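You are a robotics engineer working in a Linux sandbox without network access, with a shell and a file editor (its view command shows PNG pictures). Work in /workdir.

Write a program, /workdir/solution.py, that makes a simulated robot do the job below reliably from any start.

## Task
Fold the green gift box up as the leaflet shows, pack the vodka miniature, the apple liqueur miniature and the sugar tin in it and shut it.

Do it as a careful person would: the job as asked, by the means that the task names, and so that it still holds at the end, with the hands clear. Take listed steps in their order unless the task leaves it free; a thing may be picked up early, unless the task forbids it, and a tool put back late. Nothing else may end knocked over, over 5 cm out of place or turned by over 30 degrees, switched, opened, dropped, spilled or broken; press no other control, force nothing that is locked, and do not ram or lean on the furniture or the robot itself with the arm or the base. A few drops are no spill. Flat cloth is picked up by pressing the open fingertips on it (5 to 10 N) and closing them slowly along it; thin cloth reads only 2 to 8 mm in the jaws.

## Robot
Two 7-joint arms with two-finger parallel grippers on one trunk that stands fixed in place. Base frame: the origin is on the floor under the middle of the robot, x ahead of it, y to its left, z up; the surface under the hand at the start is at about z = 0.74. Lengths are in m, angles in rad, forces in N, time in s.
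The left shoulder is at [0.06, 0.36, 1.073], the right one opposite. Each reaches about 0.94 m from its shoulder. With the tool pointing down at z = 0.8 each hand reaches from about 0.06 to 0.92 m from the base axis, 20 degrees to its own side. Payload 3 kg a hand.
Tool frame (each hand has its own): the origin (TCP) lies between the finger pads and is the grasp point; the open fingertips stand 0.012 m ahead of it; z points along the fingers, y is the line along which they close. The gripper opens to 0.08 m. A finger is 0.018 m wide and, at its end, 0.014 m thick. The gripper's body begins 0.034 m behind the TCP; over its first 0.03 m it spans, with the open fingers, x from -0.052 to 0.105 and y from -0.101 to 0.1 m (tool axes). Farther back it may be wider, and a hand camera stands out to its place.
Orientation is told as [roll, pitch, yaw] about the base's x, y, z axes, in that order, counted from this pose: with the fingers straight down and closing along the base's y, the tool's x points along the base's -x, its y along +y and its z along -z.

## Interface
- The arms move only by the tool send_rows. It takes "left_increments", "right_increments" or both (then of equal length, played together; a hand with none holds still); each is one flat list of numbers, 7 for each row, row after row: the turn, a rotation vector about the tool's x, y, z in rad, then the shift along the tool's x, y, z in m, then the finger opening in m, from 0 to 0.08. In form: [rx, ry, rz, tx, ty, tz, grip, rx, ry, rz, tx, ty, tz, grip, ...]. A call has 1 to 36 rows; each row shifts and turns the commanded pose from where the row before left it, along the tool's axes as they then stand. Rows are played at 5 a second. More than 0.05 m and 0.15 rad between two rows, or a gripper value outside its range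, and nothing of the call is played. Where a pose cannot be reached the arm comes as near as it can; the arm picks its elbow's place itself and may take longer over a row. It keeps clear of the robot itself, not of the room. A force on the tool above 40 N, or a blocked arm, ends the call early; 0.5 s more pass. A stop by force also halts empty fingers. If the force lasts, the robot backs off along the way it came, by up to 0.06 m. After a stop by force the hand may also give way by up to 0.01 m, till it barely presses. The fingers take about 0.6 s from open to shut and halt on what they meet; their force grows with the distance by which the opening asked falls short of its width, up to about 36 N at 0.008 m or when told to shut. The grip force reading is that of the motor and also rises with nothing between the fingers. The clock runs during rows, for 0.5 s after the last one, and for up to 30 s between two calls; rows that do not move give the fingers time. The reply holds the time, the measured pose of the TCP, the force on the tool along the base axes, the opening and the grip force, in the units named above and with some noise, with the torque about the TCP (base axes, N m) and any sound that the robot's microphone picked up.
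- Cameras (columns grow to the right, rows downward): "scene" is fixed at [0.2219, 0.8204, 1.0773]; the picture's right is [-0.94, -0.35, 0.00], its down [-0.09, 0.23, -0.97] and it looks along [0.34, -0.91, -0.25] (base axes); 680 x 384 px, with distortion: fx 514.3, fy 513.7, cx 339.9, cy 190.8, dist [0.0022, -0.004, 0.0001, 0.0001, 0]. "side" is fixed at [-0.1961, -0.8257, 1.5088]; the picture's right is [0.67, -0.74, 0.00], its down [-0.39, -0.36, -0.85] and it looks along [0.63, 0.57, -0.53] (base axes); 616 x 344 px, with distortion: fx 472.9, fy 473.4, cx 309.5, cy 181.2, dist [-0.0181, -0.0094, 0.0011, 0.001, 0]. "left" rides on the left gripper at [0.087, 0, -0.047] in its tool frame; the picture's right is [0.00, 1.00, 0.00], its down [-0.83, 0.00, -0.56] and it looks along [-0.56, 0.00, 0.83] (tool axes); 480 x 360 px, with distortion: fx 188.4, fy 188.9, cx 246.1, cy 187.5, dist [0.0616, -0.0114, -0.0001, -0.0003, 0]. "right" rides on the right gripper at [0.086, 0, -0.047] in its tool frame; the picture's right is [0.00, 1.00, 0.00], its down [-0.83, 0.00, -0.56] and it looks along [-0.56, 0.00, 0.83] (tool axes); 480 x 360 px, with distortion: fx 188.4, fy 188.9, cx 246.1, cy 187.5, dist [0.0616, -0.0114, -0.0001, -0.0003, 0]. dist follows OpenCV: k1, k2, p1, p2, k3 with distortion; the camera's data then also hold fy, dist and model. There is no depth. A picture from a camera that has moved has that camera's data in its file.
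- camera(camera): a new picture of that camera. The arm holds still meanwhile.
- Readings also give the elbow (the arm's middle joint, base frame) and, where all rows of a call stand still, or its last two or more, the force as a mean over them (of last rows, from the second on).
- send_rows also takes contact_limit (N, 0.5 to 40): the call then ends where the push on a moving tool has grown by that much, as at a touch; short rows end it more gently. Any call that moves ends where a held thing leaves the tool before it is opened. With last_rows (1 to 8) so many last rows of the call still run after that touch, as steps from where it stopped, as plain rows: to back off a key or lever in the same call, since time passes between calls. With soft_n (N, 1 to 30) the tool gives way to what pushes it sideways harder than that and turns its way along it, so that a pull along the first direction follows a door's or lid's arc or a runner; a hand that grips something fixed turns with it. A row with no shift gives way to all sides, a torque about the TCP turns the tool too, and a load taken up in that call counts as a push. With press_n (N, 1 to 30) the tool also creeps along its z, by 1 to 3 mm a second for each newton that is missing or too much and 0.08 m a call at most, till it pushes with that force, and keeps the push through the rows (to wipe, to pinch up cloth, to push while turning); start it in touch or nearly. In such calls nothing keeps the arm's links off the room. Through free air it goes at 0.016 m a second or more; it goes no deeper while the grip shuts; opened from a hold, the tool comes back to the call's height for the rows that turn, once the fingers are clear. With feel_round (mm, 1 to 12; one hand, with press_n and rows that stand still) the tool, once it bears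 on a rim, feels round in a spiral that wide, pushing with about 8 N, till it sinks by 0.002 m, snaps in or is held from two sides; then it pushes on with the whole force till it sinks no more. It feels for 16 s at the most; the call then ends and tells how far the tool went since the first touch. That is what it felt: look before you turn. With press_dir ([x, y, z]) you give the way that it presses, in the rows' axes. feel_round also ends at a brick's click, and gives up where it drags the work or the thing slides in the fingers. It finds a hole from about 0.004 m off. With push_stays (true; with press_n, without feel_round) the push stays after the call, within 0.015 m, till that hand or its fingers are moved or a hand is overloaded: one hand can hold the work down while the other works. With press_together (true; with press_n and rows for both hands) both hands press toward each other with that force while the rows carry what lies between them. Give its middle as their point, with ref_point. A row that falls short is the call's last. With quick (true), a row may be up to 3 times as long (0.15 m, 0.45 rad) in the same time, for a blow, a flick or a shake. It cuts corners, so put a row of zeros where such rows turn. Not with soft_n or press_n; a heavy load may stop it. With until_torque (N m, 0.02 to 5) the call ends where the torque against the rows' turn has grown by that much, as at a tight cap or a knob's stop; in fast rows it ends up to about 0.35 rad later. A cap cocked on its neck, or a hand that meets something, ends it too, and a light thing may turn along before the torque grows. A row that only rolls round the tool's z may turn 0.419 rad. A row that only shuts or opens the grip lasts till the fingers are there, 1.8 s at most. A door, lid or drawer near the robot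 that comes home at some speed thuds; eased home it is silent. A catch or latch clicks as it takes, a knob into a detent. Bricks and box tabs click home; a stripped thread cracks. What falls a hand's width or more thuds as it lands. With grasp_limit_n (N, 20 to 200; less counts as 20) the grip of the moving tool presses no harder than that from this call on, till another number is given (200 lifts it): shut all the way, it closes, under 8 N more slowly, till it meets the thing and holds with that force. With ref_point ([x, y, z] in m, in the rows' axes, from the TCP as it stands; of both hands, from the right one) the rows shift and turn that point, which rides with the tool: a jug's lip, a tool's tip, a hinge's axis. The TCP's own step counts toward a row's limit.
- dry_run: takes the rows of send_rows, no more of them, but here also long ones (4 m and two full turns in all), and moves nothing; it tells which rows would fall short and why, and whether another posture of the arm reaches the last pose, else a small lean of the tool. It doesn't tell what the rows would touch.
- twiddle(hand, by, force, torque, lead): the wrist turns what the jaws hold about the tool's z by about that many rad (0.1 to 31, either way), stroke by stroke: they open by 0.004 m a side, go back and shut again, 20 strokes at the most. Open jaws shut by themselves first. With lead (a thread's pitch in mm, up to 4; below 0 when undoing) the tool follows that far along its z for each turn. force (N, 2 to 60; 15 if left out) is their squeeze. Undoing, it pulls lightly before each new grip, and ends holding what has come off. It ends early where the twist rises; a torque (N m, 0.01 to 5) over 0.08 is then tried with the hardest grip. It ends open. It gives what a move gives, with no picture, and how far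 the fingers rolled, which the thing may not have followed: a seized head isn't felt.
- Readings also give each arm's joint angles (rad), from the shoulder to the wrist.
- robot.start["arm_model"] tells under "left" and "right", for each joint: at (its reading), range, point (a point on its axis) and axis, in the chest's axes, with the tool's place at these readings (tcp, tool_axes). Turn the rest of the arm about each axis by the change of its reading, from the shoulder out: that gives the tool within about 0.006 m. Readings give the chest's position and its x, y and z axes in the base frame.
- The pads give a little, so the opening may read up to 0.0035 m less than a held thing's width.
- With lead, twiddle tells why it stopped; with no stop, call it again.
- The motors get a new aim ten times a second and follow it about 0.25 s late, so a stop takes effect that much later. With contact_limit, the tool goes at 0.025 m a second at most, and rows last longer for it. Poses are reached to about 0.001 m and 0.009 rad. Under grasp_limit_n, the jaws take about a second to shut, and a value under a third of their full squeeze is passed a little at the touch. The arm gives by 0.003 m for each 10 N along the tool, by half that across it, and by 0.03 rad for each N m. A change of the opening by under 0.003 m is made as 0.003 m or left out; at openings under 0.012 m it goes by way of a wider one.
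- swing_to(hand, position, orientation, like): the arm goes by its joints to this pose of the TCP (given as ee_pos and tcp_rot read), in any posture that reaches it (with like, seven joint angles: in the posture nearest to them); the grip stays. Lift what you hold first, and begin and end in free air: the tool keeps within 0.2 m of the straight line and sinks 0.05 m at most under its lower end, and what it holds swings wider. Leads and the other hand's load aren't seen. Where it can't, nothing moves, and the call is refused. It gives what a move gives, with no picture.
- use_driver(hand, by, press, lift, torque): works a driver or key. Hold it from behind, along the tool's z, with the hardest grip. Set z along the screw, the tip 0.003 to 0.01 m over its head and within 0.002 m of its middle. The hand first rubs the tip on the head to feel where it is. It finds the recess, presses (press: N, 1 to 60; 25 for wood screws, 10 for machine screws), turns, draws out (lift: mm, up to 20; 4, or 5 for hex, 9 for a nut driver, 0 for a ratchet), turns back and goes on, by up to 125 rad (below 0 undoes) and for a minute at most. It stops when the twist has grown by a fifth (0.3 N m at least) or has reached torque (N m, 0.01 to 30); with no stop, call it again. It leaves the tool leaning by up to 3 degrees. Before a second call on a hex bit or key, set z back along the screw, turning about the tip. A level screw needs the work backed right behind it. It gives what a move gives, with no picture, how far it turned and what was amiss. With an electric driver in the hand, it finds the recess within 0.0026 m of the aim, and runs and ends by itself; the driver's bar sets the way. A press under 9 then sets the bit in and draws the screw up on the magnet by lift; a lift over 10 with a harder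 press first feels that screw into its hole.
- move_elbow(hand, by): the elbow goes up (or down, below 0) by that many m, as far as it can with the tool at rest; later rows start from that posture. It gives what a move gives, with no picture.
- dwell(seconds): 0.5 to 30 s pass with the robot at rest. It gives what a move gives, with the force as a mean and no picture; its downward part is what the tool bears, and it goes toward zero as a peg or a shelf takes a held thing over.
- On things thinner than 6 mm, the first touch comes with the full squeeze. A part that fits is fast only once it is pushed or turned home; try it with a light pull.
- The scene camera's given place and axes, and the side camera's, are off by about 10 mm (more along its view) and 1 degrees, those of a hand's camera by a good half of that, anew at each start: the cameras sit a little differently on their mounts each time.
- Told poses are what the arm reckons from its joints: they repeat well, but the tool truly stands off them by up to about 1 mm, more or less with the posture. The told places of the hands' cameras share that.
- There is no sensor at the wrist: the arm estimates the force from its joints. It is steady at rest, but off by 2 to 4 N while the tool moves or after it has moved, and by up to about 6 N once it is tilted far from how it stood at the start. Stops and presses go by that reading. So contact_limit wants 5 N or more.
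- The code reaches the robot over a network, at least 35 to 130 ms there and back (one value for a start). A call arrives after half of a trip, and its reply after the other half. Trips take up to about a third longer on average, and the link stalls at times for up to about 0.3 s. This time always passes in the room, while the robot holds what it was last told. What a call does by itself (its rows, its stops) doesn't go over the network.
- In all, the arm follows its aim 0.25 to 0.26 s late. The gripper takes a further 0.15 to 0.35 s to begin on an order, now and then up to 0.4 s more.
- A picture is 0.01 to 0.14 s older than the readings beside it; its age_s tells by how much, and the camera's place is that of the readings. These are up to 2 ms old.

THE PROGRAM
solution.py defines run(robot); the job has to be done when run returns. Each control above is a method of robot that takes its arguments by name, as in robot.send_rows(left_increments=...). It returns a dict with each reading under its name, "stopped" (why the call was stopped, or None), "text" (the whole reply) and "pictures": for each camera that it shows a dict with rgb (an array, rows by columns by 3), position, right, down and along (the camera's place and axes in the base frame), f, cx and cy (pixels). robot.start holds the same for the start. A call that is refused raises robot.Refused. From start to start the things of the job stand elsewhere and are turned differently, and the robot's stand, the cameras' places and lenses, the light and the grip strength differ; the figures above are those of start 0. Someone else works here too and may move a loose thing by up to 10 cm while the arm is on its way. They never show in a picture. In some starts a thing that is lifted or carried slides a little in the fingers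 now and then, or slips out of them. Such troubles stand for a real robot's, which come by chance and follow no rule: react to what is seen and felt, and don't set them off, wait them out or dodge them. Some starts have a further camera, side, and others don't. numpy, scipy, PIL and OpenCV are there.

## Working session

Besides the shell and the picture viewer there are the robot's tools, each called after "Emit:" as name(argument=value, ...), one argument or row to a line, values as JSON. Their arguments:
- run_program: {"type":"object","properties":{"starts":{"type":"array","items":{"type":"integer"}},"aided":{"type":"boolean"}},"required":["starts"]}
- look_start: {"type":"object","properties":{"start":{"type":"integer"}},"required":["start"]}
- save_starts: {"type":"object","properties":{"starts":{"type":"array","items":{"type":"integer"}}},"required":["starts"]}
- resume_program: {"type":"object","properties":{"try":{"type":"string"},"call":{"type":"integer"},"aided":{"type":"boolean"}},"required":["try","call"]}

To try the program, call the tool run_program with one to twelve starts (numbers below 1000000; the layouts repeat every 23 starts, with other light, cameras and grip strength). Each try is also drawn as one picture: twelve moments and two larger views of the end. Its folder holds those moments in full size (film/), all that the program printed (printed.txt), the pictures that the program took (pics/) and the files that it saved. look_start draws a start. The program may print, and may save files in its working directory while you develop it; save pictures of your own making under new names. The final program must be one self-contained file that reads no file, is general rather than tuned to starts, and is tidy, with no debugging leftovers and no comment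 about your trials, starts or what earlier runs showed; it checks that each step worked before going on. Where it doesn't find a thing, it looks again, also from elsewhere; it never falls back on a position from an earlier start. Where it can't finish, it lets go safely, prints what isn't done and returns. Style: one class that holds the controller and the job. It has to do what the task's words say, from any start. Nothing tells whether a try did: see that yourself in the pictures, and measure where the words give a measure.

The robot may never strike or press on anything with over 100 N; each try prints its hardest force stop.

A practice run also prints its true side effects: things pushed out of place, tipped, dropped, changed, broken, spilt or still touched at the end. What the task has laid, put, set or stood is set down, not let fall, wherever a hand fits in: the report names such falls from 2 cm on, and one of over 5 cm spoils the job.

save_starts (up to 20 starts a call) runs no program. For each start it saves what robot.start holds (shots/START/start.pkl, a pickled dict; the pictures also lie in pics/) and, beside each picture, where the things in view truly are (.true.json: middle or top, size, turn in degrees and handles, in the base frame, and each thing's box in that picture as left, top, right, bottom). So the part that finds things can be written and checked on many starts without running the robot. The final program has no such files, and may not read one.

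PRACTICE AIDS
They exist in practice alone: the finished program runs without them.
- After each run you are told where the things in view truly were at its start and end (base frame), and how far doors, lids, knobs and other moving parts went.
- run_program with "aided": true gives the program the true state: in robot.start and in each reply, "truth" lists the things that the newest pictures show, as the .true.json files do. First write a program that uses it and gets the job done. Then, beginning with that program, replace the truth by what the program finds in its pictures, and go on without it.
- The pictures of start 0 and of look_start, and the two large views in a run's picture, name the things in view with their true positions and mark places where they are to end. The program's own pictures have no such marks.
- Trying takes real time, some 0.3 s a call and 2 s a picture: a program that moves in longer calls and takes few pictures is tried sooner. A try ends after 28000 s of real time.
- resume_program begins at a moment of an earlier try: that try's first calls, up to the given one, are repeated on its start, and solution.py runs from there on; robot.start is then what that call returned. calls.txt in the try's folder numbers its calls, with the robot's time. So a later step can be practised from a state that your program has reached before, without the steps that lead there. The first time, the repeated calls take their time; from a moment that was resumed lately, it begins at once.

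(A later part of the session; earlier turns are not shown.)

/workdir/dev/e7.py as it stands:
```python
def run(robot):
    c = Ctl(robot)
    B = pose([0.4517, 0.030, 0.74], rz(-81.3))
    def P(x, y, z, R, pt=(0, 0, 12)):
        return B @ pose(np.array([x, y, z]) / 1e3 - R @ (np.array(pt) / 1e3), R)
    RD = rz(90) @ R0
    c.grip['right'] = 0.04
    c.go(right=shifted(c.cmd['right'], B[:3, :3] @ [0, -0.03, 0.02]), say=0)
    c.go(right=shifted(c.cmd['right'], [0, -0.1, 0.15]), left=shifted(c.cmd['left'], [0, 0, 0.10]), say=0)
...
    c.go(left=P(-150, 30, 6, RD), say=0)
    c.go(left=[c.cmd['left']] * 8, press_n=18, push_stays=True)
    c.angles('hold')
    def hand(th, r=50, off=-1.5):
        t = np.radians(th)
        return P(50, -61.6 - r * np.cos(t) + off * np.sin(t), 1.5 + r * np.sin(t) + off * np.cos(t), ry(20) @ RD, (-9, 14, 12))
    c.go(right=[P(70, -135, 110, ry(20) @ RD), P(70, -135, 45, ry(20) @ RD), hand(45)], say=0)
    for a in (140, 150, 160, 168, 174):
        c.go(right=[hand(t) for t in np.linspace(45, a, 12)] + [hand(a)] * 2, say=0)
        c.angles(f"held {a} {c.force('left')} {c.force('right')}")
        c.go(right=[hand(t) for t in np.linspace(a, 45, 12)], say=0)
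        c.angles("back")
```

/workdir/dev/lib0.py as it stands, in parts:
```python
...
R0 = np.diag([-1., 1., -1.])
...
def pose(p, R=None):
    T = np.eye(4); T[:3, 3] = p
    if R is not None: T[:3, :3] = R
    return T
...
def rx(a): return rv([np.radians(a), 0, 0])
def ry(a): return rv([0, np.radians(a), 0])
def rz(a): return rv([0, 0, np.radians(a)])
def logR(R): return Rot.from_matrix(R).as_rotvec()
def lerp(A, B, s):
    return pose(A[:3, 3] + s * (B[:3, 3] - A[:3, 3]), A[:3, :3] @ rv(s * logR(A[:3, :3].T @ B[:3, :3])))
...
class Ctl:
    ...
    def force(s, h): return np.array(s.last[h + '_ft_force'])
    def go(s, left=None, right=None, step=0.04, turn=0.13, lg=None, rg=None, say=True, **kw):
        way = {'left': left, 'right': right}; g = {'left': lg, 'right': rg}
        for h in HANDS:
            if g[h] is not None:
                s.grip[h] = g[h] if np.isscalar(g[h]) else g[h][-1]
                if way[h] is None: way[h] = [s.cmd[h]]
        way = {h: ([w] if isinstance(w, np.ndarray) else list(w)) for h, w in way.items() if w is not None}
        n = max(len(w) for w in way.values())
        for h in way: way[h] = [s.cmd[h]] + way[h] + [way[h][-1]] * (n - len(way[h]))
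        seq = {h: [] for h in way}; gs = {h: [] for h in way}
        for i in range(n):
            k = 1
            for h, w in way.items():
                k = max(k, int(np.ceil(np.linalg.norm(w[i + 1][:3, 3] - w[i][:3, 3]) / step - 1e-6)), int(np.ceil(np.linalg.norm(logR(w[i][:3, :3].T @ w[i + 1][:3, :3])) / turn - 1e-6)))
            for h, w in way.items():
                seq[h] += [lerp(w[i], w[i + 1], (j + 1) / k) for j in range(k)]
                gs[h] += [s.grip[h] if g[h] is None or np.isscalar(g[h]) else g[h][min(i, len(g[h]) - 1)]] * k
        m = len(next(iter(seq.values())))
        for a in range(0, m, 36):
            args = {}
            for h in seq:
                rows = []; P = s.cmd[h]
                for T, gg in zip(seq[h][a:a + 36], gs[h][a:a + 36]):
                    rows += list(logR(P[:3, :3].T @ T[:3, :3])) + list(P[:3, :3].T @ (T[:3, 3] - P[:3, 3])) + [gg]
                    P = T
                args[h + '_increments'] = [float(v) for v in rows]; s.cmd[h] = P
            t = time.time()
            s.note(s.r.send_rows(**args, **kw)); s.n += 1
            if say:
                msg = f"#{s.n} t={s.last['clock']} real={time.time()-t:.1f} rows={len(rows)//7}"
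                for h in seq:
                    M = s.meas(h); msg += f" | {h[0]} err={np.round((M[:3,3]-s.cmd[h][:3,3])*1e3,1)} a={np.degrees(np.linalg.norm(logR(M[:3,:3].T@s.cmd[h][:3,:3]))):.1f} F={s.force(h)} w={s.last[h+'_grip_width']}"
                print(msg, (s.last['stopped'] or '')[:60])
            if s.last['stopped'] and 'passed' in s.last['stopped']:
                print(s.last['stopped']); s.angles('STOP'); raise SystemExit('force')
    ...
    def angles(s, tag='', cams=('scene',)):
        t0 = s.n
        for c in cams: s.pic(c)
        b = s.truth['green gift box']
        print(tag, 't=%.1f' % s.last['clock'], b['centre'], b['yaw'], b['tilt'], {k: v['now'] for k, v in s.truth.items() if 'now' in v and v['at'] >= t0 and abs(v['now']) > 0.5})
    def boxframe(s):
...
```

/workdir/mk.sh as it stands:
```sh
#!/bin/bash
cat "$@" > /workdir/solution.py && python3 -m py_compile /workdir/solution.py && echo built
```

Emit:
resume_program(
  try="020_start13",
  call=62,
  aided=true,
)

```text
start 13: the program crashed; ended at 142 s after 3 calls; force stops 0; side effects: none; picture: runs/021_start13/film.png
truly, at the start (base frame, m): green gift box middle [0.52, 0.038, 0.741], turned -85.0 degrees; vodka miniature middle [0.398, -0.221, 0.75], turned 159.0 degrees; green gift box inside top [0.524, 0.039, 0.743], turned -85.0 degrees; apple liqueur miniature middle [0.674, -0.24, 0.75], turned 70.0 degrees; sugar tin middle [0.62, 0.308, 0.749], turned 48.0 degrees; green gift box left back ear middle [0.6, 0.174, 0.741], turned to 0.0 degrees (shut 90.0, open 0.0); green gift box left outer wall middle [0.508, 0.173, 0.741], turned to 0.0 degrees (shut 90.0, open 0.0); green gift box left wall top middle [0.504, 0.207, 0.741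], turned to 0.0 degrees (shut 90.0, open 0.0); green gift box left inner wall middle [0.501, 0.241, 0.741], turned to 0.0 degrees (shut 90.0, open 0.0); green gift box left lid wing middle [0.694, 0.17, 0.741], turned to 0.0 degrees (shut 90.0, open 0.0); green gift box back wall middle [0.613, 0.047, 0.741], turned to -0.0 degrees (shut 90.0, open 0.0); green gift box lid middle [0.704, 0.055, 0.741], turned to -0.0 degrees (shut 90.0, open 0.0); green gift box left front ear middle [0.417, 0.157, 0.741], turned to -0.0 degrees (shut 90.0, open 0.0); green gift box right inner wall middle [0.539, -0.165, 0.741], turned to 0.0 degrees (shut 90.0, open 0.0); green gift box right wall top middle [0.536, -0.131, 0.741], turned to 0.0 degrees (shut 90.0, open 0.0); green gift box front wall middle [0.428, 0.03, 0.741], turned to 0.0 degrees (shut 90.0, open 0.0)
truly, at the end (base frame, m): green gift box middle [0.451, 0.03, 0.741], turned -81.0 degrees; vodka miniature middle [0.394, -0.223, 0.75], turned 163.0 degrees; green gift box inside top [0.455, 0.03, 0.743], turned -81.0 degrees; apple liqueur miniature middle [0.674, -0.24, 0.75], turned 70.0 degrees; sugar tin middle [0.62, 0.308, 0.749], turned 48.0 degrees; green gift box left outer wall middle [0.429, 0.163, 0.742], turned to 0.0 degrees (shut 90.0, open 0.0); green gift box left wall top middle [0.424, 0.197, 0.742], turned to -0.0 degrees (shut 90.0, open 0.0); green gift box left front ear middle [0.355, 0.143, 0.768], turned to 0.0 degrees (shut 90.0, open 0.0); green gift box left back ear middle [0.521, 0.17, 0.742], turned to 0.4 degrees (shut 90.0, open 0.0); green gift box right front ear middle [0.396, -0.109, 0.768], turned to 0.0 degrees (shut 90.0, open 0.0); green gift box left inner wall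 middle [0.418, 0.231, 0.742], turned to -0.0 degrees (shut 90.0, open 0.0); green gift box front wall middle [0.375, 0.017, 0.769], turned to 60.0 degrees (shut 90.0, open 0.0); green gift box back wall middle [0.543, 0.045, 0.742], turned to 0.0 degrees (shut 90.0, open 0.0); green gift box left lid wing middle [0.616, 0.173, 0.742], turned to 0.3 degrees (shut 90.0, open 0.0); green gift box right wall top middle [0.479, -0.138, 0.742], turned to 0.0 degrees (shut 90.0, open 0.0); green gift box right outer wall middle [0.473, -0.104, 0.742], turned to 0.0 degrees (shut 90.0, open 0.0)
truly, parts that move: green gift box left back ear turns from 90 (shut) to 0 (open) degrees: 0 at the start, 0 to 0.4 on the way, 0.4 at the end; green gift box left outer wall turns from 90 (shut) to 0 (open) degrees: 0 at the start, 0 to 0 on the way, 0 at the end; green gift box left wall top turns from 90 (shut) to 0 (open) degrees: 0 at the start, 0 to 0 on the way, -0 at the end; green gift box left inner wall turns from 90 (shut) to 0 (open) degrees: 0 at the start, 0 to 0 on the way, -0 at the end; green gift box left lid wing turns from 90 (shut) to 0 (open) degrees: 0 at the start, 0 to 0.3 on the way, 0.3 at the end; green gift box back wall turns from 90 (shut) to 0 (open) degrees: -0 at the start, -0 to -0 on the way, 0 at the end; green gift box lid turns from 90 (shut) to 0 (open) degrees: -0 at the start, -0 to -0 on the way, -0 at the end; green gift box left front ear turns from 90 (shut) to 0 (open) degrees: -0 at the start, -0 to -0 on the way, 0 at the end
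clock: 142.3
left_ee_pos: [0.4537, 0.1488, 0.8601]
left_tcp_rot: [0.127, -0.068, 1.248]
left_ft_force: [0.0, -0.2, 0.3]
left_torque: [0.08, -0.13, -0.2]
left_grip_width: 0.08
left_gripper_force: 0.1
left_joint angles: [-0.974, 1.604, 1.585, 2.356, -1.506, 1.724, -3.643]
left_elbow: [0.306, 0.5749, 1.0639]
left hand out of reach, approached as far as the arm can: row 17 (row 17: joint 7 at its end (1 is at the shoulder); short by 0.003 m and 0.105 rad)
right_ee_pos: [0.3535, -0.1577, 0.9003]
right_tcp_rot: [-0.04, -0.231, 0.632]
right_ft_force: [-0.4, 1.0, 0.0]
right_torque: [-0.32, -0.22, 0.08]
right_grip_width: 0.0
right_gripper_force: 31.5
right_joint angles: [0.738, -0.278, -0.216, 2.991, -0.377, 0.202, 0.257]
right_elbow: [0.0649, -0.3791, 1.3989]
left joints allow a turn about the tool's z of: [0.0, -5.76]
right joints allow a turn about the tool's z of: [2.967, -4.363]
chest position: [0.0002, -0.0001, 1.073]
chest axes: [[1.0, 0.0001, 0.0001], [-0.0001, 1.0, 0.0], [-0.0001, 0.0, 1.0]]
short
```

```bash
cd /workdir && python3 - <<'EOF'
s=open('dev/e7.py').read()
s=s.replace("    c.go(left=P(-150, 30, 120, RD), right=P(160, -120, 130, ry(20) @ RD), lg=0.08, rg=0.0, say=0)\n",
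"    c.go(left=[P(-150, 60, 130, R0), P(-150, 30, 120, RD)], lg=0.08, say=0)\n    c.go(right=P(160, -120, 130, ry(20) @ RD), rg=0.0, say=0)\n")
open('dev/e7.py','w').write(s)
EOF
./mk.sh dev/lib0.py dev/e7.py
```

```text
built
```

Emit:
resume_program(
  try="020_start13",
  call=62,
  aided=true,
)

```text
start 13: the program crashed; ended at 145 s after 4 calls; force stops 0; side effects: none; picture: runs/022_start13/film.png
truly, at the start (base frame, m): green gift box middle [0.52, 0.038, 0.741], turned -85.0 degrees; vodka miniature middle [0.398, -0.221, 0.75], turned 159.0 degrees; green gift box inside top [0.524, 0.039, 0.743], turned -85.0 degrees; apple liqueur miniature middle [0.674, -0.24, 0.75], turned 70.0 degrees; sugar tin middle [0.62, 0.308, 0.749], turned 48.0 degrees; green gift box left back ear middle [0.6, 0.174, 0.741], turned to 0.0 degrees (shut 90.0, open 0.0); green gift box left outer wall middle [0.508, 0.173, 0.741], turned to 0.0 degrees (shut 90.0, open 0.0); green gift box left wall top middle [0.504, 0.207, 0.741], turned to 0.0 degrees (shut 90.0, open 0.0); green gift box left inner wall middle [0.501, 0.241, 0.741], turned to 0.0 degrees (shut 90.0, open 0.0); green gift box left lid wing middle [0.694, 0.17, 0.741], turned to 0.0 degrees (shut 90.0, open 0.0); green gift box back wall middle [0.613, 0.047, 0.741], turned to -0.0 degrees (shut 90.0, open 0.0); green gift box lid middle [0.704, 0.055, 0.741], turned to -0.0 degrees (shut 90.0, open 0.0); green gift box left front ear middle [0.417, 0.157, 0.741], turned to -0.0 degrees (shut 90.0, open 0.0); green gift box right inner wall middle [0.539, -0.165, 0.741], turned to 0.0 degrees (shut 90.0, open 0.0); green gift box right wall top middle [0.536, -0.131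, 0.741], turned to 0.0 degrees (shut 90.0, open 0.0); green gift box front wall middle [0.428, 0.03, 0.741], turned to 0.0 degrees (shut 90.0, open 0.0)
truly, at the end (base frame, m): green gift box middle [0.451, 0.03, 0.742], turned -81.0 degrees; vodka miniature middle [0.394, -0.223, 0.75], turned 163.0 degrees; green gift box inside top [0.455, 0.03, 0.743], turned -81.0 degrees; apple liqueur miniature middle [0.674, -0.24, 0.75], turned 70.0 degrees; sugar tin middle [0.62, 0.308, 0.749], turned 48.0 degrees; green gift box left outer wall middle [0.429, 0.163, 0.742], turned to 0.0 degrees (shut 90.0, open 0.0); green gift box left wall top middle [0.424, 0.197, 0.742], turned to 0.0 degrees (shut 90.0, open 0.0); green gift box left inner wall middle [0.418, 0.231, 0.742], turned to -0.0 degrees (shut 90.0, open 0.0); green gift box left back ear middle [0.521, 0.17, 0.742], turned to 0.4 degrees (shut 90.0, open 0.0); green gift box left front ear middle [0.355, 0.143, 0.768], turned to 0.0 degrees (shut 90.0, open 0.0); green gift box right front ear middle [0.396, -0.108, 0.768], turned to 0.0 degrees (shut 90.0, open 0.0); green gift box left lid wing middle [0.615, 0.174, 0.742], turned to 0.3 degrees (shut 90.0, open 0.0); green gift box back wall middle [0.543, 0.045, 0.742], turned to 0.0 degrees (shut 90.0, open 0.0); green gift box front wall middle [0.375, 0.017, 0.769], turned to 59.9 degrees (shut 90.0, open 0.0); green gift box right wall top middle [0.478, -0.138, 0.742], turned to 0.0 degrees (shut 90.0, open 0.0); green gift box right inner wall middle [0.484, -0.172, 0.742], turned to -0.0 degrees (shut 90.0, open 0.0)
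truly, parts that move: green gift box left back ear turns from 90 (shut) to 0 (open) degrees: 0 at the start, 0 to 0.4 on the way, 0.4 at the end; green gift box left outer wall turns from 90 (shut) to 0 (open) degrees: 0 at the start, 0 to 0 on the way, 0 at the end; green gift box left wall top turns from 90 (shut) to 0 (open) degrees: 0 at the start, 0 to 0 on the way, 0 at the end; green gift box left inner wall turns from 90 (shut) to 0 (open) degrees: 0 at the start, 0 to 0 on the way, -0 at the end; green gift box left lid wing turns from 90 (shut) to 0 (open) degrees: 0 at the start, 0 to 0.3 on the way, 0.3 at the end; green gift box back wall turns from 90 (shut) to 0 (open) degrees: -0 at the start, -0 to -0 on the way, 0 at the end; green gift box lid turns from 90 (shut) to 0 (open) degrees: -0 at the start, -0 to -0 on the way, -0 at the end; green gift box left front ear turns from 90 (shut) to 0 (open) degrees: -0 at the start, -0 to -0 on the way, 0 at the end
clock: 145.1
left_ee_pos: [0.4584, 0.1837, 0.8652]
left_tcp_rot: [-0.002, 0.007, 0.143]
left_ft_force: [0.1, -0.8, 0.0]
left_torque: [0.12, -0.15, -0.23]
left_grip_width: 0.08
left_gripper_force: 0.0
left_joint angles: [0.159, 0.079, 0.25, 2.613, -0.031, 0.459, 0.581]
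left_elbow: [0.1598, 0.3231, 1.3819]
right_ee_pos: [0.3409, -0.1676, 0.9327]
right_tcp_rot: [-0.653, -0.204, 1.344]
right_ft_force: [1.2, 1.0, -1.0]
right_torque: [-0.21, 0.0, 0.09]
right_grip_width: 0.0
right_gripper_force: 31.3
right_joint angles: [0.037, -0.515, 0.508, 3.0, -1.588, 0.08, 0.852]
right_elbow: [-0.0343, -0.3229, 1.383]
right hand out of reach, approached as far as the arm can: row 5 (row 5: the arm would meet the robot's body; short by 0.005 m and 0.122 rad)
right joints allow a turn about the tool's z of: [1.222, -0.524]
chest position: [0.0, 0.0, 1.073]
chest axes: [[1.0, 0.0, 0.0], [0.0, 1.0, 0.0], [0.0, 0.0, 1.0]]
short
```

```bash
cd /workdir && python3 - <<'EOF'
s=open('dev/e7.py').read()
s=s.replace("    c.go(right=P(160, -120, 130, ry(20) @ RD), rg=0.0, say=0)\n",
"    c.go(right=[P(220, 0, 180, rx(20) @ rz(180) @ R0), P(220, 0, 180, ry(20) @ RD), P(120, -100, 130, ry(20) @ RD)], rg=0.0, say=0)\n")
s=s.replace("P(70, -135, 110, ry(20) @ RD), P(70, -135, 45, ry(20) @ RD)","P(70, -120, 110, ry(20) @ RD), P(70, -120, 45, ry(20) @ RD)")
open('dev/e7.py','w').write(s)
EOF
./mk.sh dev/lib0.py dev/e7.py
```

```text
built
```

Emit:
resume_program(
  try="020_start13",
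  call=62,
  aided=true,
)

```text
start 13: the program crashed; ended at 152 s after 6 calls; force stops 1, the hardest at 58 N; side effects: none; picture: runs/023_start13/film.png
truly, at the start (base frame, m): green gift box middle [0.52, 0.038, 0.741], turned -85.0 degrees; vodka miniature middle [0.398, -0.221, 0.75], turned 159.0 degrees; green gift box inside top [0.524, 0.039, 0.743], turned -85.0 degrees; apple liqueur miniature middle [0.674, -0.24, 0.75], turned 70.0 degrees; sugar tin middle [0.62, 0.308, 0.749], turned 48.0 degrees; green gift box left back ear middle [0.6, 0.174, 0.741], turned to 0.0 degrees (shut 90.0, open 0.0); green gift box left outer wall middle [0.508, 0.173, 0.741], turned to 0.0 degrees (shut 90.0, open 0.0); green gift box left wall top middle [0.504, 0.207, 0.741], turned to 0.0 degrees (shut 90.0, open 0.0); green gift box left inner wall middle [0.501, 0.241, 0.741], turned to 0.0 degrees (shut 90.0, open 0.0); green gift box left lid wing middle [0.694, 0.17, 0.741], turned to 0.0 degrees (shut 90.0, open 0.0); green gift box back wall middle [0.613, 0.047, 0.741], turned to -0.0 degrees (shut 90.0, open 0.0); green gift box lid middle [0.704, 0.055, 0.741], turned to -0.0 degrees (shut 90.0, open 0.0); green gift box left front ear middle [0.417, 0.157, 0.741], turned to -0.0 degrees (shut 90.0, open 0.0); green gift box right inner wall middle [0.539, -0.165, 0.741], turned to 0.0 degrees (shut 90.0, open 0.0); green gift box right wall top middle [0.536, -0.131, 0.741], turned to 0.0 degrees (shut 90.0, open 0.0); green gift box front wall middle [0.428, 0.03, 0.741], turned to 0.0 degrees (shut 90.0, open 0.0)
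truly, at the end (base frame, m): green gift box middle [0.451, 0.029, 0.742], turned -81.0 degrees; vodka miniature middle [0.394, -0.223, 0.75], turned 163.0 degrees; green gift box inside top [0.455, 0.03, 0.743], turned -81.0 degrees; apple liqueur miniature middle [0.674, -0.24, 0.75], turned 70.0 degrees; sugar tin middle [0.62, 0.308, 0.749], turned 48.0 degrees; green gift box left outer wall middle [0.429, 0.163, 0.742], turned to 0.0 degrees (shut 90.0, open 0.0); green gift box left wall top middle [0.423, 0.197, 0.742], turned to -0.0 degrees (shut 90.0, open 0.0); green gift box left inner wall middle [0.418, 0.231, 0.742], turned to 0.0 degrees (shut 90.0, open 0.0); green gift box left back ear middle [0.521, 0.17, 0.742], turned to 0.4 degrees (shut 90.0, open 0.0); green gift box right front ear middle [0.396, -0.109, 0.768], turned to 0.0 degrees (shut 90.0, open 0.0); green gift box left front ear middle [0.355, 0.143, 0.768], turned to 0.0 degrees (shut 90.0, open 0.0); green gift box left lid wing middle [0.615, 0.173, 0.742], turned to 0.3 degrees (shut 90.0, open 0.0); green gift box right outer wall middle [0.472, -0.104, 0.742], turned to 0.0 degrees (shut 90.0, open 0.0); green gift box back wall middle [0.543, 0.044, 0.741], turned to -0.0 degrees (shut 90.0, open 0.0); green gift box front wall middle [0.375, 0.017, 0.769], turned to 59.9 degrees (shut 90.0, open 0.0); green gift box right wall top middle [0.478, -0.138, 0.742], turned to -0.0 degrees (shut 90.0, open 0.0)
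truly, parts that move: green gift box left back ear turns from 90 (shut) to 0 (open) degrees: 0 at the start, 0 to 0.4 on the way, 0.4 at the end; green gift box left outer wall turns from 90 (shut) to 0 (open) degrees: 0 at the start, 0 to 0 on the way, 0 at the end; green gift box left wall top turns from 90 (shut) to 0 (open) degrees: 0 at the start, 0 to 0 on the way, -0 at the end; green gift box left inner wall turns from 90 (shut) to 0 (open) degrees: 0 at the start, 0 to 0 on the way, 0 at the end; green gift box left lid wing turns from 90 (shut) to 0 (open) degrees: 0 at the start, 0 to 0.3 on the way, 0.3 at the end; green gift box back wall turns from 90 (shut) to 0 (open) degrees: -0 at the start, -0 to -0 on the way, -0 at the end; green gift box lid turns from 90 (shut) to 0 (open) degrees: -0 at the start, -0 to -0 on the way, -0 at the end; green gift box left front ear turns from 90 (shut) to 0 (open) degrees: -0 at the start, -0 to -0 on the way, 0 at the end
stopped in row 3 (left hand): the force on the tool passed its limit at 58 N (the readings are from after the stop); the commanded pose is now the measured one
STOP t=151.5 [0.451, 0.029, 0.742] -81.0 0 {'front wall': 59.9}
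force
```

```bash
cd /workdir && cat runs/023_start13/printed.txt | cut -c1-300; tail -8 runs/023_start13/calls.txt; python3 dev/tools.py last 'film/*.png' 2 900 10 12
```

```text
stopped in row 3 (left hand): the force on the tool passed its limit at 58 N (the readings are from after the stop); the commanded pose is now the measured one
STOP t=151.5 [0.451, 0.029, 0.742] -81.0 0 {'front wall': 59.9}
force
61 134.5 s send_rows
62 134.6 s camera
63 135.3 s send_rows
64 137.8 s send_rows
65 143.6 s send_rows
66 150.1 s send_rows
67 151.5 s send_rows
68 151.6 s camera
/workdir/runs/023_start13 12
```

View /workdir/v/m.png

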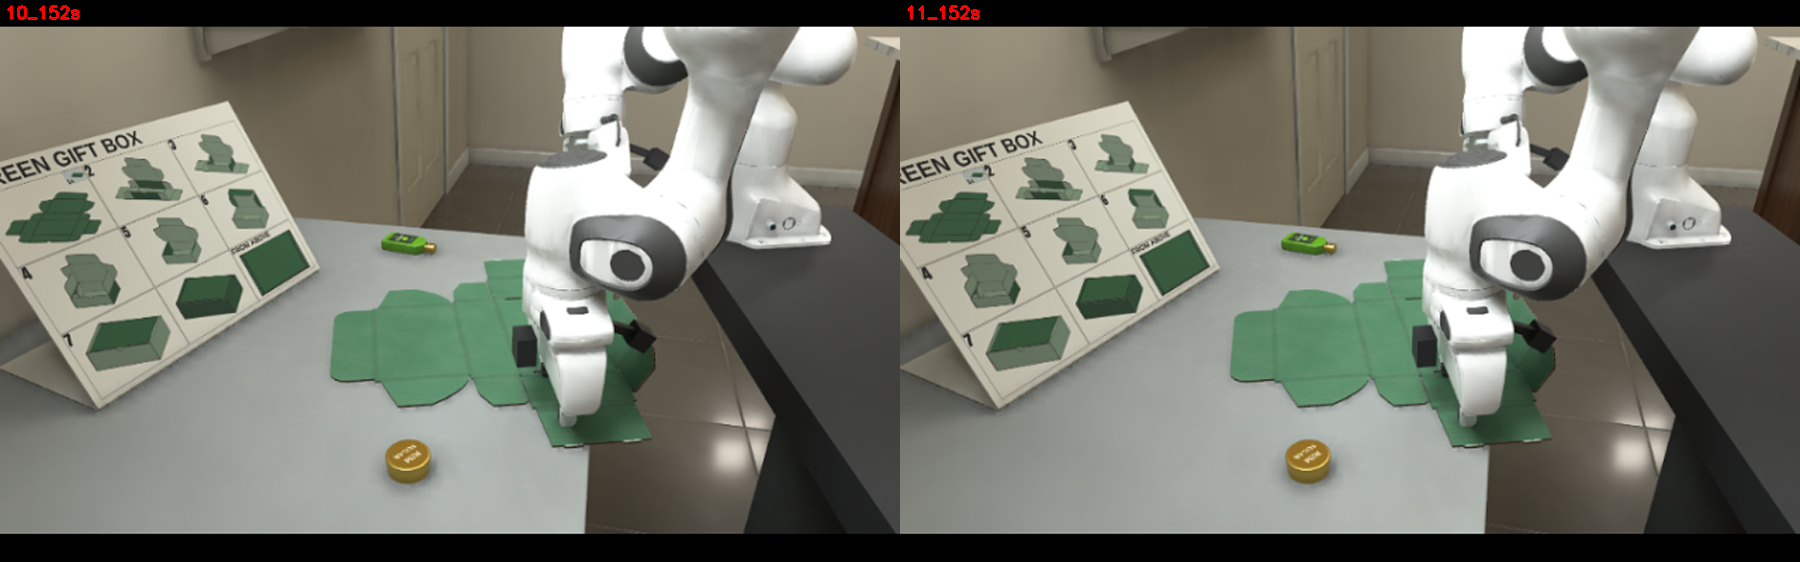

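```bash
cd /workdir && python3 - <<'EOF'
s=open('dev/lib0.py').read()
a=s.index("        seq = {h: [] for h in way}"); b=s.index("        m = len(next(iter(seq.values())))")
new='''        seq = {h: [] for h in way}; gs = {h: [] for h in way}
        cost = np.zeros(n)
        for i in range(n):
            for h, w in way.items():
                cost[i] = max(cost[i], np.linalg.norm(w[i + 1][:3, 3] - w[i][:3, 3]) / 0.045, np.linalg.norm(logR(w[i][:3, :3].T @ w[i + 1][:3, :3])) / 0.14)
        top = min(step / 0.045, 1.); acc = 0.22
        for i in range(n):
            done = 0.; before = cost[:i].sum(); after = cost[i + 1:].sum(); ss = []
            while True:
                left_ = cost[i] - done
                v = min(top, np.sqrt(2 * acc * (before + done)) + acc / 2 + .05, max(np.sqrt(2 * acc * (left_ + after)) - acc, 0.06))
                done += v; ss.append(done)
                if done >= cost[i] - 1e-9: break
            ss = np.array(ss) / ss[-1]
            for h, w in way.items():
                seq[h] += [lerp(w[i], w[i + 1], f) for f in ss]
                gs[h] += [s.grip[h] if g[h] is None or np.isscalar(g[h]) else g[h][min(i, len(g[h]) - 1)]] * len(ss)
'''
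open('dev/lib0.py','w').write(s[:a]+new+s[b:])
EOF
./mk.sh dev/lib0.py dev/e7.py
```

```text
built
```

Emit:
resume_program(
  try="020_start13",
  call=62,
  aided=true,
)

```text
start 13: the program ran to its end; ended at 203 s after 28 calls; force stops 0; side effects: gift box is still touched; gift box left side is still touched; gift box left inner is still touched; picture: runs/024_start13/film.png
truly, at the start (base frame, m): green gift box middle [0.52, 0.038, 0.741], turned -85.0 degrees; vodka miniature middle [0.398, -0.221, 0.75], turned 159.0 degrees; green gift box inside top [0.524, 0.039, 0.743], turned -85.0 degrees; apple liqueur miniature middle [0.674, -0.24, 0.75], turned 70.0 degrees; sugar tin middle [0.62, 0.308, 0.749], turned 48.0 degrees; green gift box left back ear middle [0.6, 0.174, 0.741], turned to 0.0 degrees (shut 90.0, open 0.0); green gift box left outer wall middle [0.508, 0.173, 0.741], turned to 0.0 degrees (shut 90.0, open 0.0); green gift box left wall top middle [0.504, 0.207, 0.741], turned to 0.0 degrees (shut 90.0, open 0.0); green gift box left inner wall middle [0.501, 0.241, 0.741], turned to 0.0 degrees (shut 90.0, open 0.0); green gift box left lid wing middle [0.694, 0.17, 0.741], turned to 0.0 degrees (shut 90.0, open 0.0); green gift box back wall middle [0.613, 0.047, 0.741], turned to -0.0 degrees (shut 90.0, open 0.0); green gift box lid middle [0.704, 0.055, 0.741], turned to -0.0 degrees (shut 90.0, open 0.0); green gift box left front ear middle [0.417, 0.157, 0.741], turned to -0.0 degrees (shut 90.0, open 0.0); green gift box right inner wall middle [0.539, -0.165, 0.741], turned to 0.0 degrees (shut 90.0, open 0.0); green gift box right wall top middle [0.536, -0.131, 0.741], turned to 0.0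 degrees (shut 90.0, open 0.0); green gift box front wall middle [0.428, 0.03, 0.741], turned to 0.0 degrees (shut 90.0, open 0.0)
truly, at the end (base frame, m): green gift box middle [0.49, 0.034, 0.741], turned -69.0 degrees; green gift box inside top [0.493, 0.035, 0.743], turned -69.0 degrees; apple liqueur miniature middle [0.674, -0.24, 0.75], turned 70.0 degrees; sugar tin middle [0.62, 0.308, 0.749], turned 48.0 degrees; green gift box left outer wall middle [0.441, 0.16, 0.741], turned to -0.0 degrees (shut 90.0, open 0.0); green gift box left wall top middle [0.429, 0.192, 0.741], turned to -0.0 degrees (shut 90.0, open 0.0); green gift box left inner wall middle [0.417, 0.224, 0.741], turned to 0.0 degrees (shut 90.0, open 0.0); green gift box left back ear middle [0.53, 0.185, 0.742], turned to 0.6 degrees (shut 90.0, open 0.0); green gift box front wall middle [0.428, 0.01, 0.772], turned to 81.6 degrees (shut 90.0, open 0.0); green gift box left front ear middle [0.381, 0.128, 0.771], turned to -3.3 degrees (shut 90.0, open 0.0); green gift box right front ear middle [0.473, -0.109, 0.771], turned to -1.3 degrees (shut 90.0, open 0.0); green gift box left lid wing middle [0.622, 0.208, 0.742], turned to 0.5 degrees (shut 90.0, open 0.0); green gift box back wall middle [0.577, 0.067, 0.741], turned to 0.0 degrees (shut 90.0, open 0.0); green gift box right outer wall middle [0.538, -0.092, 0.742], turned to 0.0 degrees (shut 90.0, open 0.0); green gift box right wall top middle [0.55, -0.125, 0.742], turned to 0.1 degrees (shut 90.0, open 0.0); green gift box lid middle [0.662, 0.1, 0.741], turned to -0.0 degrees (shut 90.0, open 0.0)
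truly, parts that move: green gift box left back ear turns from 90 (shut) to 0 (open) degrees: 0 at the start, 0 to 0.6 on the way, 0.6 at the end; green gift box left outer wall turns from 90 (shut) to 0 (open) degrees: 0 at the start, 0 to 0 on the way, -0 at the end; green gift box left wall top turns from 90 (shut) to 0 (open) degrees: 0 at the start, -0.1 to 0 on the way, -0 at the end; green gift box left inner wall turns from 90 (shut) to 0 (open) degrees: 0 at the start, 0 to 0.1 on the way, 0 at the end; green gift box left lid wing turns from 90 (shut) to 0 (open) degrees: 0 at the start, 0 to 0.5 on the way, 0.5 at the end; green gift box back wall turns from 90 (shut) to 0 (open) degrees: -0 at the start, -0 to -0 on the way, 0 at the end; green gift box lid turns from 90 (shut) to 0 (open) degrees: -0 at the start, -0 to -0 on the way, -0 at the end; green gift box left front ear turns from 90 (shut) to 0 (open) degrees: -0 at the start, -16.2 to -0 on the way, -3.3 at the end
#6 t=158.7 real=7.4 rows=8 | l err=[-1.3  0.3 -2.9] a=0.5 F=[-3.8  2.2 19.3] w=0.08 
hold t=158.7 [0.45, 0.03, 0.742] -81.0 0 {'front wall': 59.6}
held 140 [ 1.4  0.4 16.7] [-7.5  1.3 10.4] t=166.0 [0.46, 0.03, 0.741] -78.0 0 {'right front ear': -13.1, 'front wall': 141.3, 'left front ear': -13.1}
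back t=169.8 [0.459, 0.029, 0.741] -79.0 0 {'right front ear': -1.1, 'front wall': 78.7, 'left front ear': -1.1}
held 150 [ 2.4 -0.6 18.2] [-11.1  -2.1  15.5] t=174.1 [0.467, 0.03, 0.741] -76.0 0 {'right front ear': -13.4, 'front wall': 142.4, 'left front ear': -16.2}
back t=177.9 [0.466, 0.03, 0.741] -77.0 0 {'right front ear': -0.8, 'front wall': 81.6, 'left front ear': -2.8}
held 160 [ 1.2 -1.  18.1] [-6.3 -0.6  6.1] t=182.4 [0.486, 0.032, 0.741] -70.0 0 {'right front ear': -1.3, 'front wall': 117.7, 'left front ear': -3.3}
back t=186.4 [0.486, 0.032, 0.742] -70.0 0 {'right front ear': -1.3, 'front wall': 81.6, 'left front ear': -3.3, 'left back ear': 0.6}
held 168 [ 2.5 -0.6 17.1] [-13.3  -3.9  22.9] t=190.9 [0.487, 0.033, 0.741] -70.0 0 {'right front ear': -1.3, 'front wall': 114.2, 'left front ear': -3.3, 'left back ear': 0.6}
back t=194.9 [0.486, 0.032, 0.742] -70.0 0 {'right front ear': -1.3, 'front wall': 81.6, 'left front ear': -3.3, 'left back ear': 0.6}
held 174 [ 2.4  1.6 18.3] [-11.3  -2.6  19.4] t=199.3 [0.49, 0.034, 0.741] -69.0 0 {'right front ear': -1.3, 'front wall': 125.4, 'left front ear': -3.3, 'left back ear': 0.6}
back t=203.4 [0.49, 0.034, 0.742] -69.0 0 {'right front ear': -1.3, 'front wall': 81.6, 'left front ear': -3.3, 'left back ear': 0.6}
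```

```bash
cd /workdir && cat $(ls -d runs/* | tail -1)/printed.txt | cut -c1-250
```

```text
#6 t=158.7 real=7.4 rows=8 | l err=[-1.3  0.3 -2.9] a=0.5 F=[-3.8  2.2 19.3] w=0.08 
hold t=158.7 [0.45, 0.03, 0.742] -81.0 0 {'front wall': 59.6}
held 140 [ 1.4  0.4 16.7] [-7.5  1.3 10.4] t=166.0 [0.46, 0.03, 0.741] -78.0 0 {'right front ear': -13.1, 'front wall': 141.3, 'left front ear': -13.1}
back t=169.8 [0.459, 0.029, 0.741] -79.0 0 {'right front ear': -1.1, 'front wall': 78.7, 'left front ear': -1.1}
held 150 [ 2.4 -0.6 18.2] [-11.1  -2.1  15.5] t=174.1 [0.467, 0.03, 0.741] -76.0 0 {'right front ear': -13.4, 'front wall': 142.4, 'left front ear': -16.2}
back t=177.9 [0.466, 0.03, 0.741] -77.0 0 {'right front ear': -0.8, 'front wall': 81.6, 'left front ear': -2.8}
held 160 [ 1.2 -1.  18.1] [-6.3 -0.6  6.1] t=182.4 [0.486, 0.032, 0.741] -70.0 0 {'right front ear': -1.3, 'front wall': 117.7, 'left front ear': -3.3}
back t=186.4 [0.486, 0.032, 0.742] -70.0 0 {'right front ear': -1.3, 'front wall': 81.6, 'left front ear': -3.3, 'left back ear': 0.6}
held 168 [ 2.5 -0.6 17.1] [-13.3  -3.9  22.9] t=190.9 [0.487, 0.033, 0.741] -70.0 0 {'right front ear': -1.3, 'front wall': 114.2, 'left front ear': -3.3, 'left back ear': 0.6}
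back t=194.9 [0.486, 0.032, 0.742] -70.0 0 {'right front ear': -1.3, 'front wall': 81.6, 'left front ear': -3.3, 'left back ear': 0.6}
held 174 [ 2.4  1.6 18.3] [-11.3  -2.6  19.4] t=199.3 [0.49, 0.034, 0.741] -69.0 0 {'right front ear': -1.3, 'front wall': 125.4, 'left front ear': -3.3, 'left back ear': 0.6}
back t=203.4 [0.49, 0.034, 0.742] -69.0 0 {'right front ear': -1.3, 'front wall': 81.6, 'left front ear': -3.3, 'left back ear': 0.6}
```

```bash
cd /workdir; cat runs/024_start13/calls.txt | tail -30 | head -10; cat > dev/e8.py <<'EOF'
def run(robot):
    c = Ctl(robot)
    c.grip = {'left': 0.08, 'right': 0.}
    RD = rz(90) @ R0
    c.angles('hold'); B = c.boxframe()
    def P(x, y, z, R, pt=(0, 0, 12)):
        return B @ pose(np.array([x, y, z]) / 1e3 - R @ (np.array(pt) / 1e3), R)
    def hand(th, r=54, off=-1.5, dz=0):
        t = np.radians(th)
        return P(50, -61.6 - r * np.cos(t) + off * np.sin(t), 1.5 + r * np.sin(t) + off * np.cos(t) - dz, ry(20) @ RD, (-9, 14, 12))
    c.go(right=[P(70, -120, 110, ry(20) @ RD), P(70, -120, 45, ry(20) @ RD), hand(45)], say=0)
    for a, dz in ((125, 0), (130, 0), (130, 3), (132, 4), (134, 6), (136, 8), (138, 10), (140, 12)):
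        c.go(right=[hand(t) for t in np.linspace(55, a, 8)] + [hand(a, dz=dz)] * 3, say=0, step=0.02)
        c.angles(f"held {a} {dz} {c.force('left')} {c.force('right')}")
        c.go(right=[hand(t) for t in np.linspace(a, 50, 8)], say=0)
        c.angles("back"); B = c.boxframe()
EOF
./mk.sh dev/lib0.py dev/e8.py
```

```text
61 134.5 s send_rows
62 134.6 s camera
63 136.5 s send_rows
64 139.4 s send_rows
65 146.6 s send_rows
66 153.9 s send_rows
67 156.5 s send_rows
68 158.7 s send_rows
69 158.7 s camera
70 161.8 s send_rows
built
```

Emit:
resume_program(
  try="024_start13",
  call=69,
  aided=true,
)

```text
start 13: the program ran to its end; ended at 215 s after 34 calls; force stops 0; side effects: gift box is still touched; gift box left side is still touched; gift box left inner is still touched; picture: runs/025_start13/film.png
truly, at the start (base frame, m): green gift box middle [0.52, 0.038, 0.741], turned -85.0 degrees; vodka miniature middle [0.398, -0.221, 0.75], turned 159.0 degrees; green gift box inside top [0.524, 0.039, 0.743], turned -85.0 degrees; apple liqueur miniature middle [0.674, -0.24, 0.75], turned 70.0 degrees; sugar tin middle [0.62, 0.308, 0.749], turned 48.0 degrees; green gift box left back ear middle [0.6, 0.174, 0.741], turned to 0.0 degrees (shut 90.0, open 0.0); green gift box left outer wall middle [0.508, 0.173, 0.741], turned to 0.0 degrees (shut 90.0, open 0.0); green gift box left wall top middle [0.504, 0.207, 0.741], turned to 0.0 degrees (shut 90.0, open 0.0); green gift box left inner wall middle [0.501, 0.241, 0.741], turned to 0.0 degrees (shut 90.0, open 0.0); green gift box left lid wing middle [0.694, 0.17, 0.741], turned to 0.0 degrees (shut 90.0, open 0.0); green gift box back wall middle [0.613, 0.047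, 0.741], turned to -0.0 degrees (shut 90.0, open 0.0); green gift box lid middle [0.704, 0.055, 0.741], turned to -0.0 degrees (shut 90.0, open 0.0); green gift box left front ear middle [0.417, 0.157, 0.741], turned to -0.0 degrees (shut 90.0, open 0.0); green gift box right inner wall middle [0.539, -0.165, 0.741], turned to 0.0 degrees (shut 90.0, open 0.0); green gift box right wall top middle [0.536, -0.131, 0.741], turned to 0.0 degrees (shut 90.0, open 0.0); green gift box front wall middle [0.428, 0.03, 0.741], turned to 0.0 degrees (shut 90.0, open 0.0)
truly, at the end (base frame, m): green gift box middle [0.463, 0.03, 0.741], turned -77.0 degrees; green gift box inside top [0.467, 0.031, 0.743], turned -77.0 degrees; apple liqueur miniature middle [0.674, -0.24, 0.75], turned 70.0 degrees; sugar tin middle [0.62, 0.308, 0.749], turned 48.0 degrees; green gift box left outer wall middle [0.434, 0.162, 0.741], turned to -0.0 degrees (shut 90.0, open 0.0); green gift box left wall top middle [0.426, 0.196, 0.741], turned to -0.0 degrees (shut 90.0, open 0.0); green gift box left inner wall middle [0.419, 0.229, 0.741], turned to 0.1 degrees (shut 90.0, open 0.0); green gift box left back ear middle [0.525, 0.174, 0.742], turned to 0.4 degrees (shut 90.0, open 0.0); green gift box right front ear middle [0.424, -0.109, 0.771], turned to -9.5 degrees (shut 90.0, open 0.0); green gift box front wall middle [0.401, 0.016, 0.773], turned to 86.0 degrees (shut 90.0, open 0.0); green gift box left front ear middle [0.368, 0.139, 0.771], turned to -10.6 degrees (shut 90.0, open 0.0); green gift box right outer wall middle [0.492, -0.102, 0.742], turned to 0.2 degrees (shut 90.0, open 0.0); green gift box right wall top middle [0.5, -0.136, 0.742], turned to -0.0 degrees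 (shut 90.0, open 0.0); green gift box left lid wing middle [0.619, 0.183, 0.742], turned to 0.3 degrees (shut 90.0, open 0.0); green gift box back wall middle [0.554, 0.05, 0.741], turned to 0.0 degrees (shut 90.0, open 0.0); green gift box right inner wall middle [0.507, -0.169, 0.742], turned to -0.0 degrees (shut 90.0, open 0.0)
truly, parts that move: green gift box left back ear turns from 90 (shut) to 0 (open) degrees: 0 at the start, 0 to 0.4 on the way, 0.4 at the end; green gift box left outer wall turns from 90 (shut) to 0 (open) degrees: 0 at the start, 0 to 0 on the way, -0 at the end; green gift box left wall top turns from 90 (shut) to 0 (open) degrees: 0 at the start, -0.1 to 0 on the way, -0 at the end; green gift box left inner wall turns from 90 (shut) to 0 (open) degrees: 0 at the start, 0 to 0.1 on the way, 0.1 at the end; green gift box left lid wing turns from 90 (shut) to 0 (open) degrees: 0 at the start, 0 to 0.3 on the way, 0.3 at the end; green gift box back wall turns from 90 (shut) to 0 (open) degrees: -0 at the start, -0 to -0 on the way, 0 at the end; green gift box lid turns from 90 (shut) to 0 (open) degrees: -0 at the start, -0 to -0 on the way, 0 at the end; green gift box left front ear turns from 90 (shut) to 0 (open) degrees: -0 at the start, -27.9 to -0 on the way, -10.6 at the end
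hold t=158.7 [0.45, 0.03, 0.742] -81.0 0 {'front wall': 59.6}
held 125 0 [-2.2 -0.6 18.3] [-4.5  3.8  3.5] t=165.3 [0.453, 0.029, 0.741] -80.0 0 {'front wall': 125.8}
back t=168.6 [0.453, 0.029, 0.742] -80.0 0 {'front wall': 72.1}
held 130 0 [-0.8 -0.1 17.8] [-2.9  1.9  1.1] t=172.4 [0.455, 0.03, 0.742] -80.0 0 {'front wall': 132.9}
back t=175.7 [0.455, 0.03, 0.742] -80.0 0 {'front wall': 75.3}
held 130 3 [ 0.4  0.3 17.4] [-2.9  0.5  4.2] t=179.1 [0.456, 0.03, 0.741] -79.0 0 {'right front ear': -1.5, 'left front ear': -1.5, 'front wall': 135.1}
back t=182.2 [0.456, 0.03, 0.742] -80.0 0 {'right front ear': -1.4, 'left front ear': -1.4, 'front wall': 77.6}
held 132 4 [ 1.3  2.2 17.4] [-2.8  0.6  7.6] t=185.6 [0.457, 0.03, 0.741] -79.0 0 {'right front ear': -5.4, 'left front ear': -5.4, 'front wall': 137.5}
back t=188.7 [0.457, 0.03, 0.741] -79.0 0 {'right front ear': -1.0, 'left front ear': -1.0, 'front wall': 79.5}
held 134 6 [ 1.7  1.7 17.1] [-0.8 -1.9  8.8] t=192.1 [0.459, 0.03, 0.741] -79.0 0 {'right front ear': -11.0, 'left front ear': -11.0, 'front wall': 140.3}
back t=195.1 [0.458, 0.03, 0.741] -79.0 0 {'right front ear': -0.8, 'left front ear': -0.8, 'front wall': 81.1}
held 136 8 [ 1.8  1.  16.8] [-1.  -0.8 11.6] t=198.6 [0.461, 0.03, 0.741] -78.0 0 {'right front ear': -16.1, 'left front ear': -16.1, 'front wall': 142.4}
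back t=201.8 [0.46, 0.03, 0.741] -78.0 0 {'right front ear': -2.5, 'left front ear': -2.5, 'front wall': 82.7}
held 138 10 [ 1.6  1.5 17.1] [-2.6  0.  15.6] t=205.5 [0.462, 0.03, 0.741] -78.0 0 {'right front ear': -24.3, 'left front ear': -25.9, 'front wall': 146.0}
back t=208.7 [0.462, 0.03, 0.741] -78.0 0 {'right front ear': -8.3, 'left front ear': -8.9, 'front wall': 84.6}
held 140 12 [ 1.8 -1.  18.8] [-6.4  0.8 21.8] t=212.1 [0.464, 0.03, 0.741] -77.0 0 {'right front ear': -24.6, 'left front ear': -27.9, 'front wall': 147.1}
back t=215.4 [0.463, 0.03, 0.741] -77.0 0 {'right front ear': -9.5, 'left front ear': -10.6, 'front wall': 86.0}
```

```bash
cd /workdir
python3 -c "
import cv2; print(cv2.imread('v/top.png').shape)"
```

```text
(1410, 1560, 3)
```

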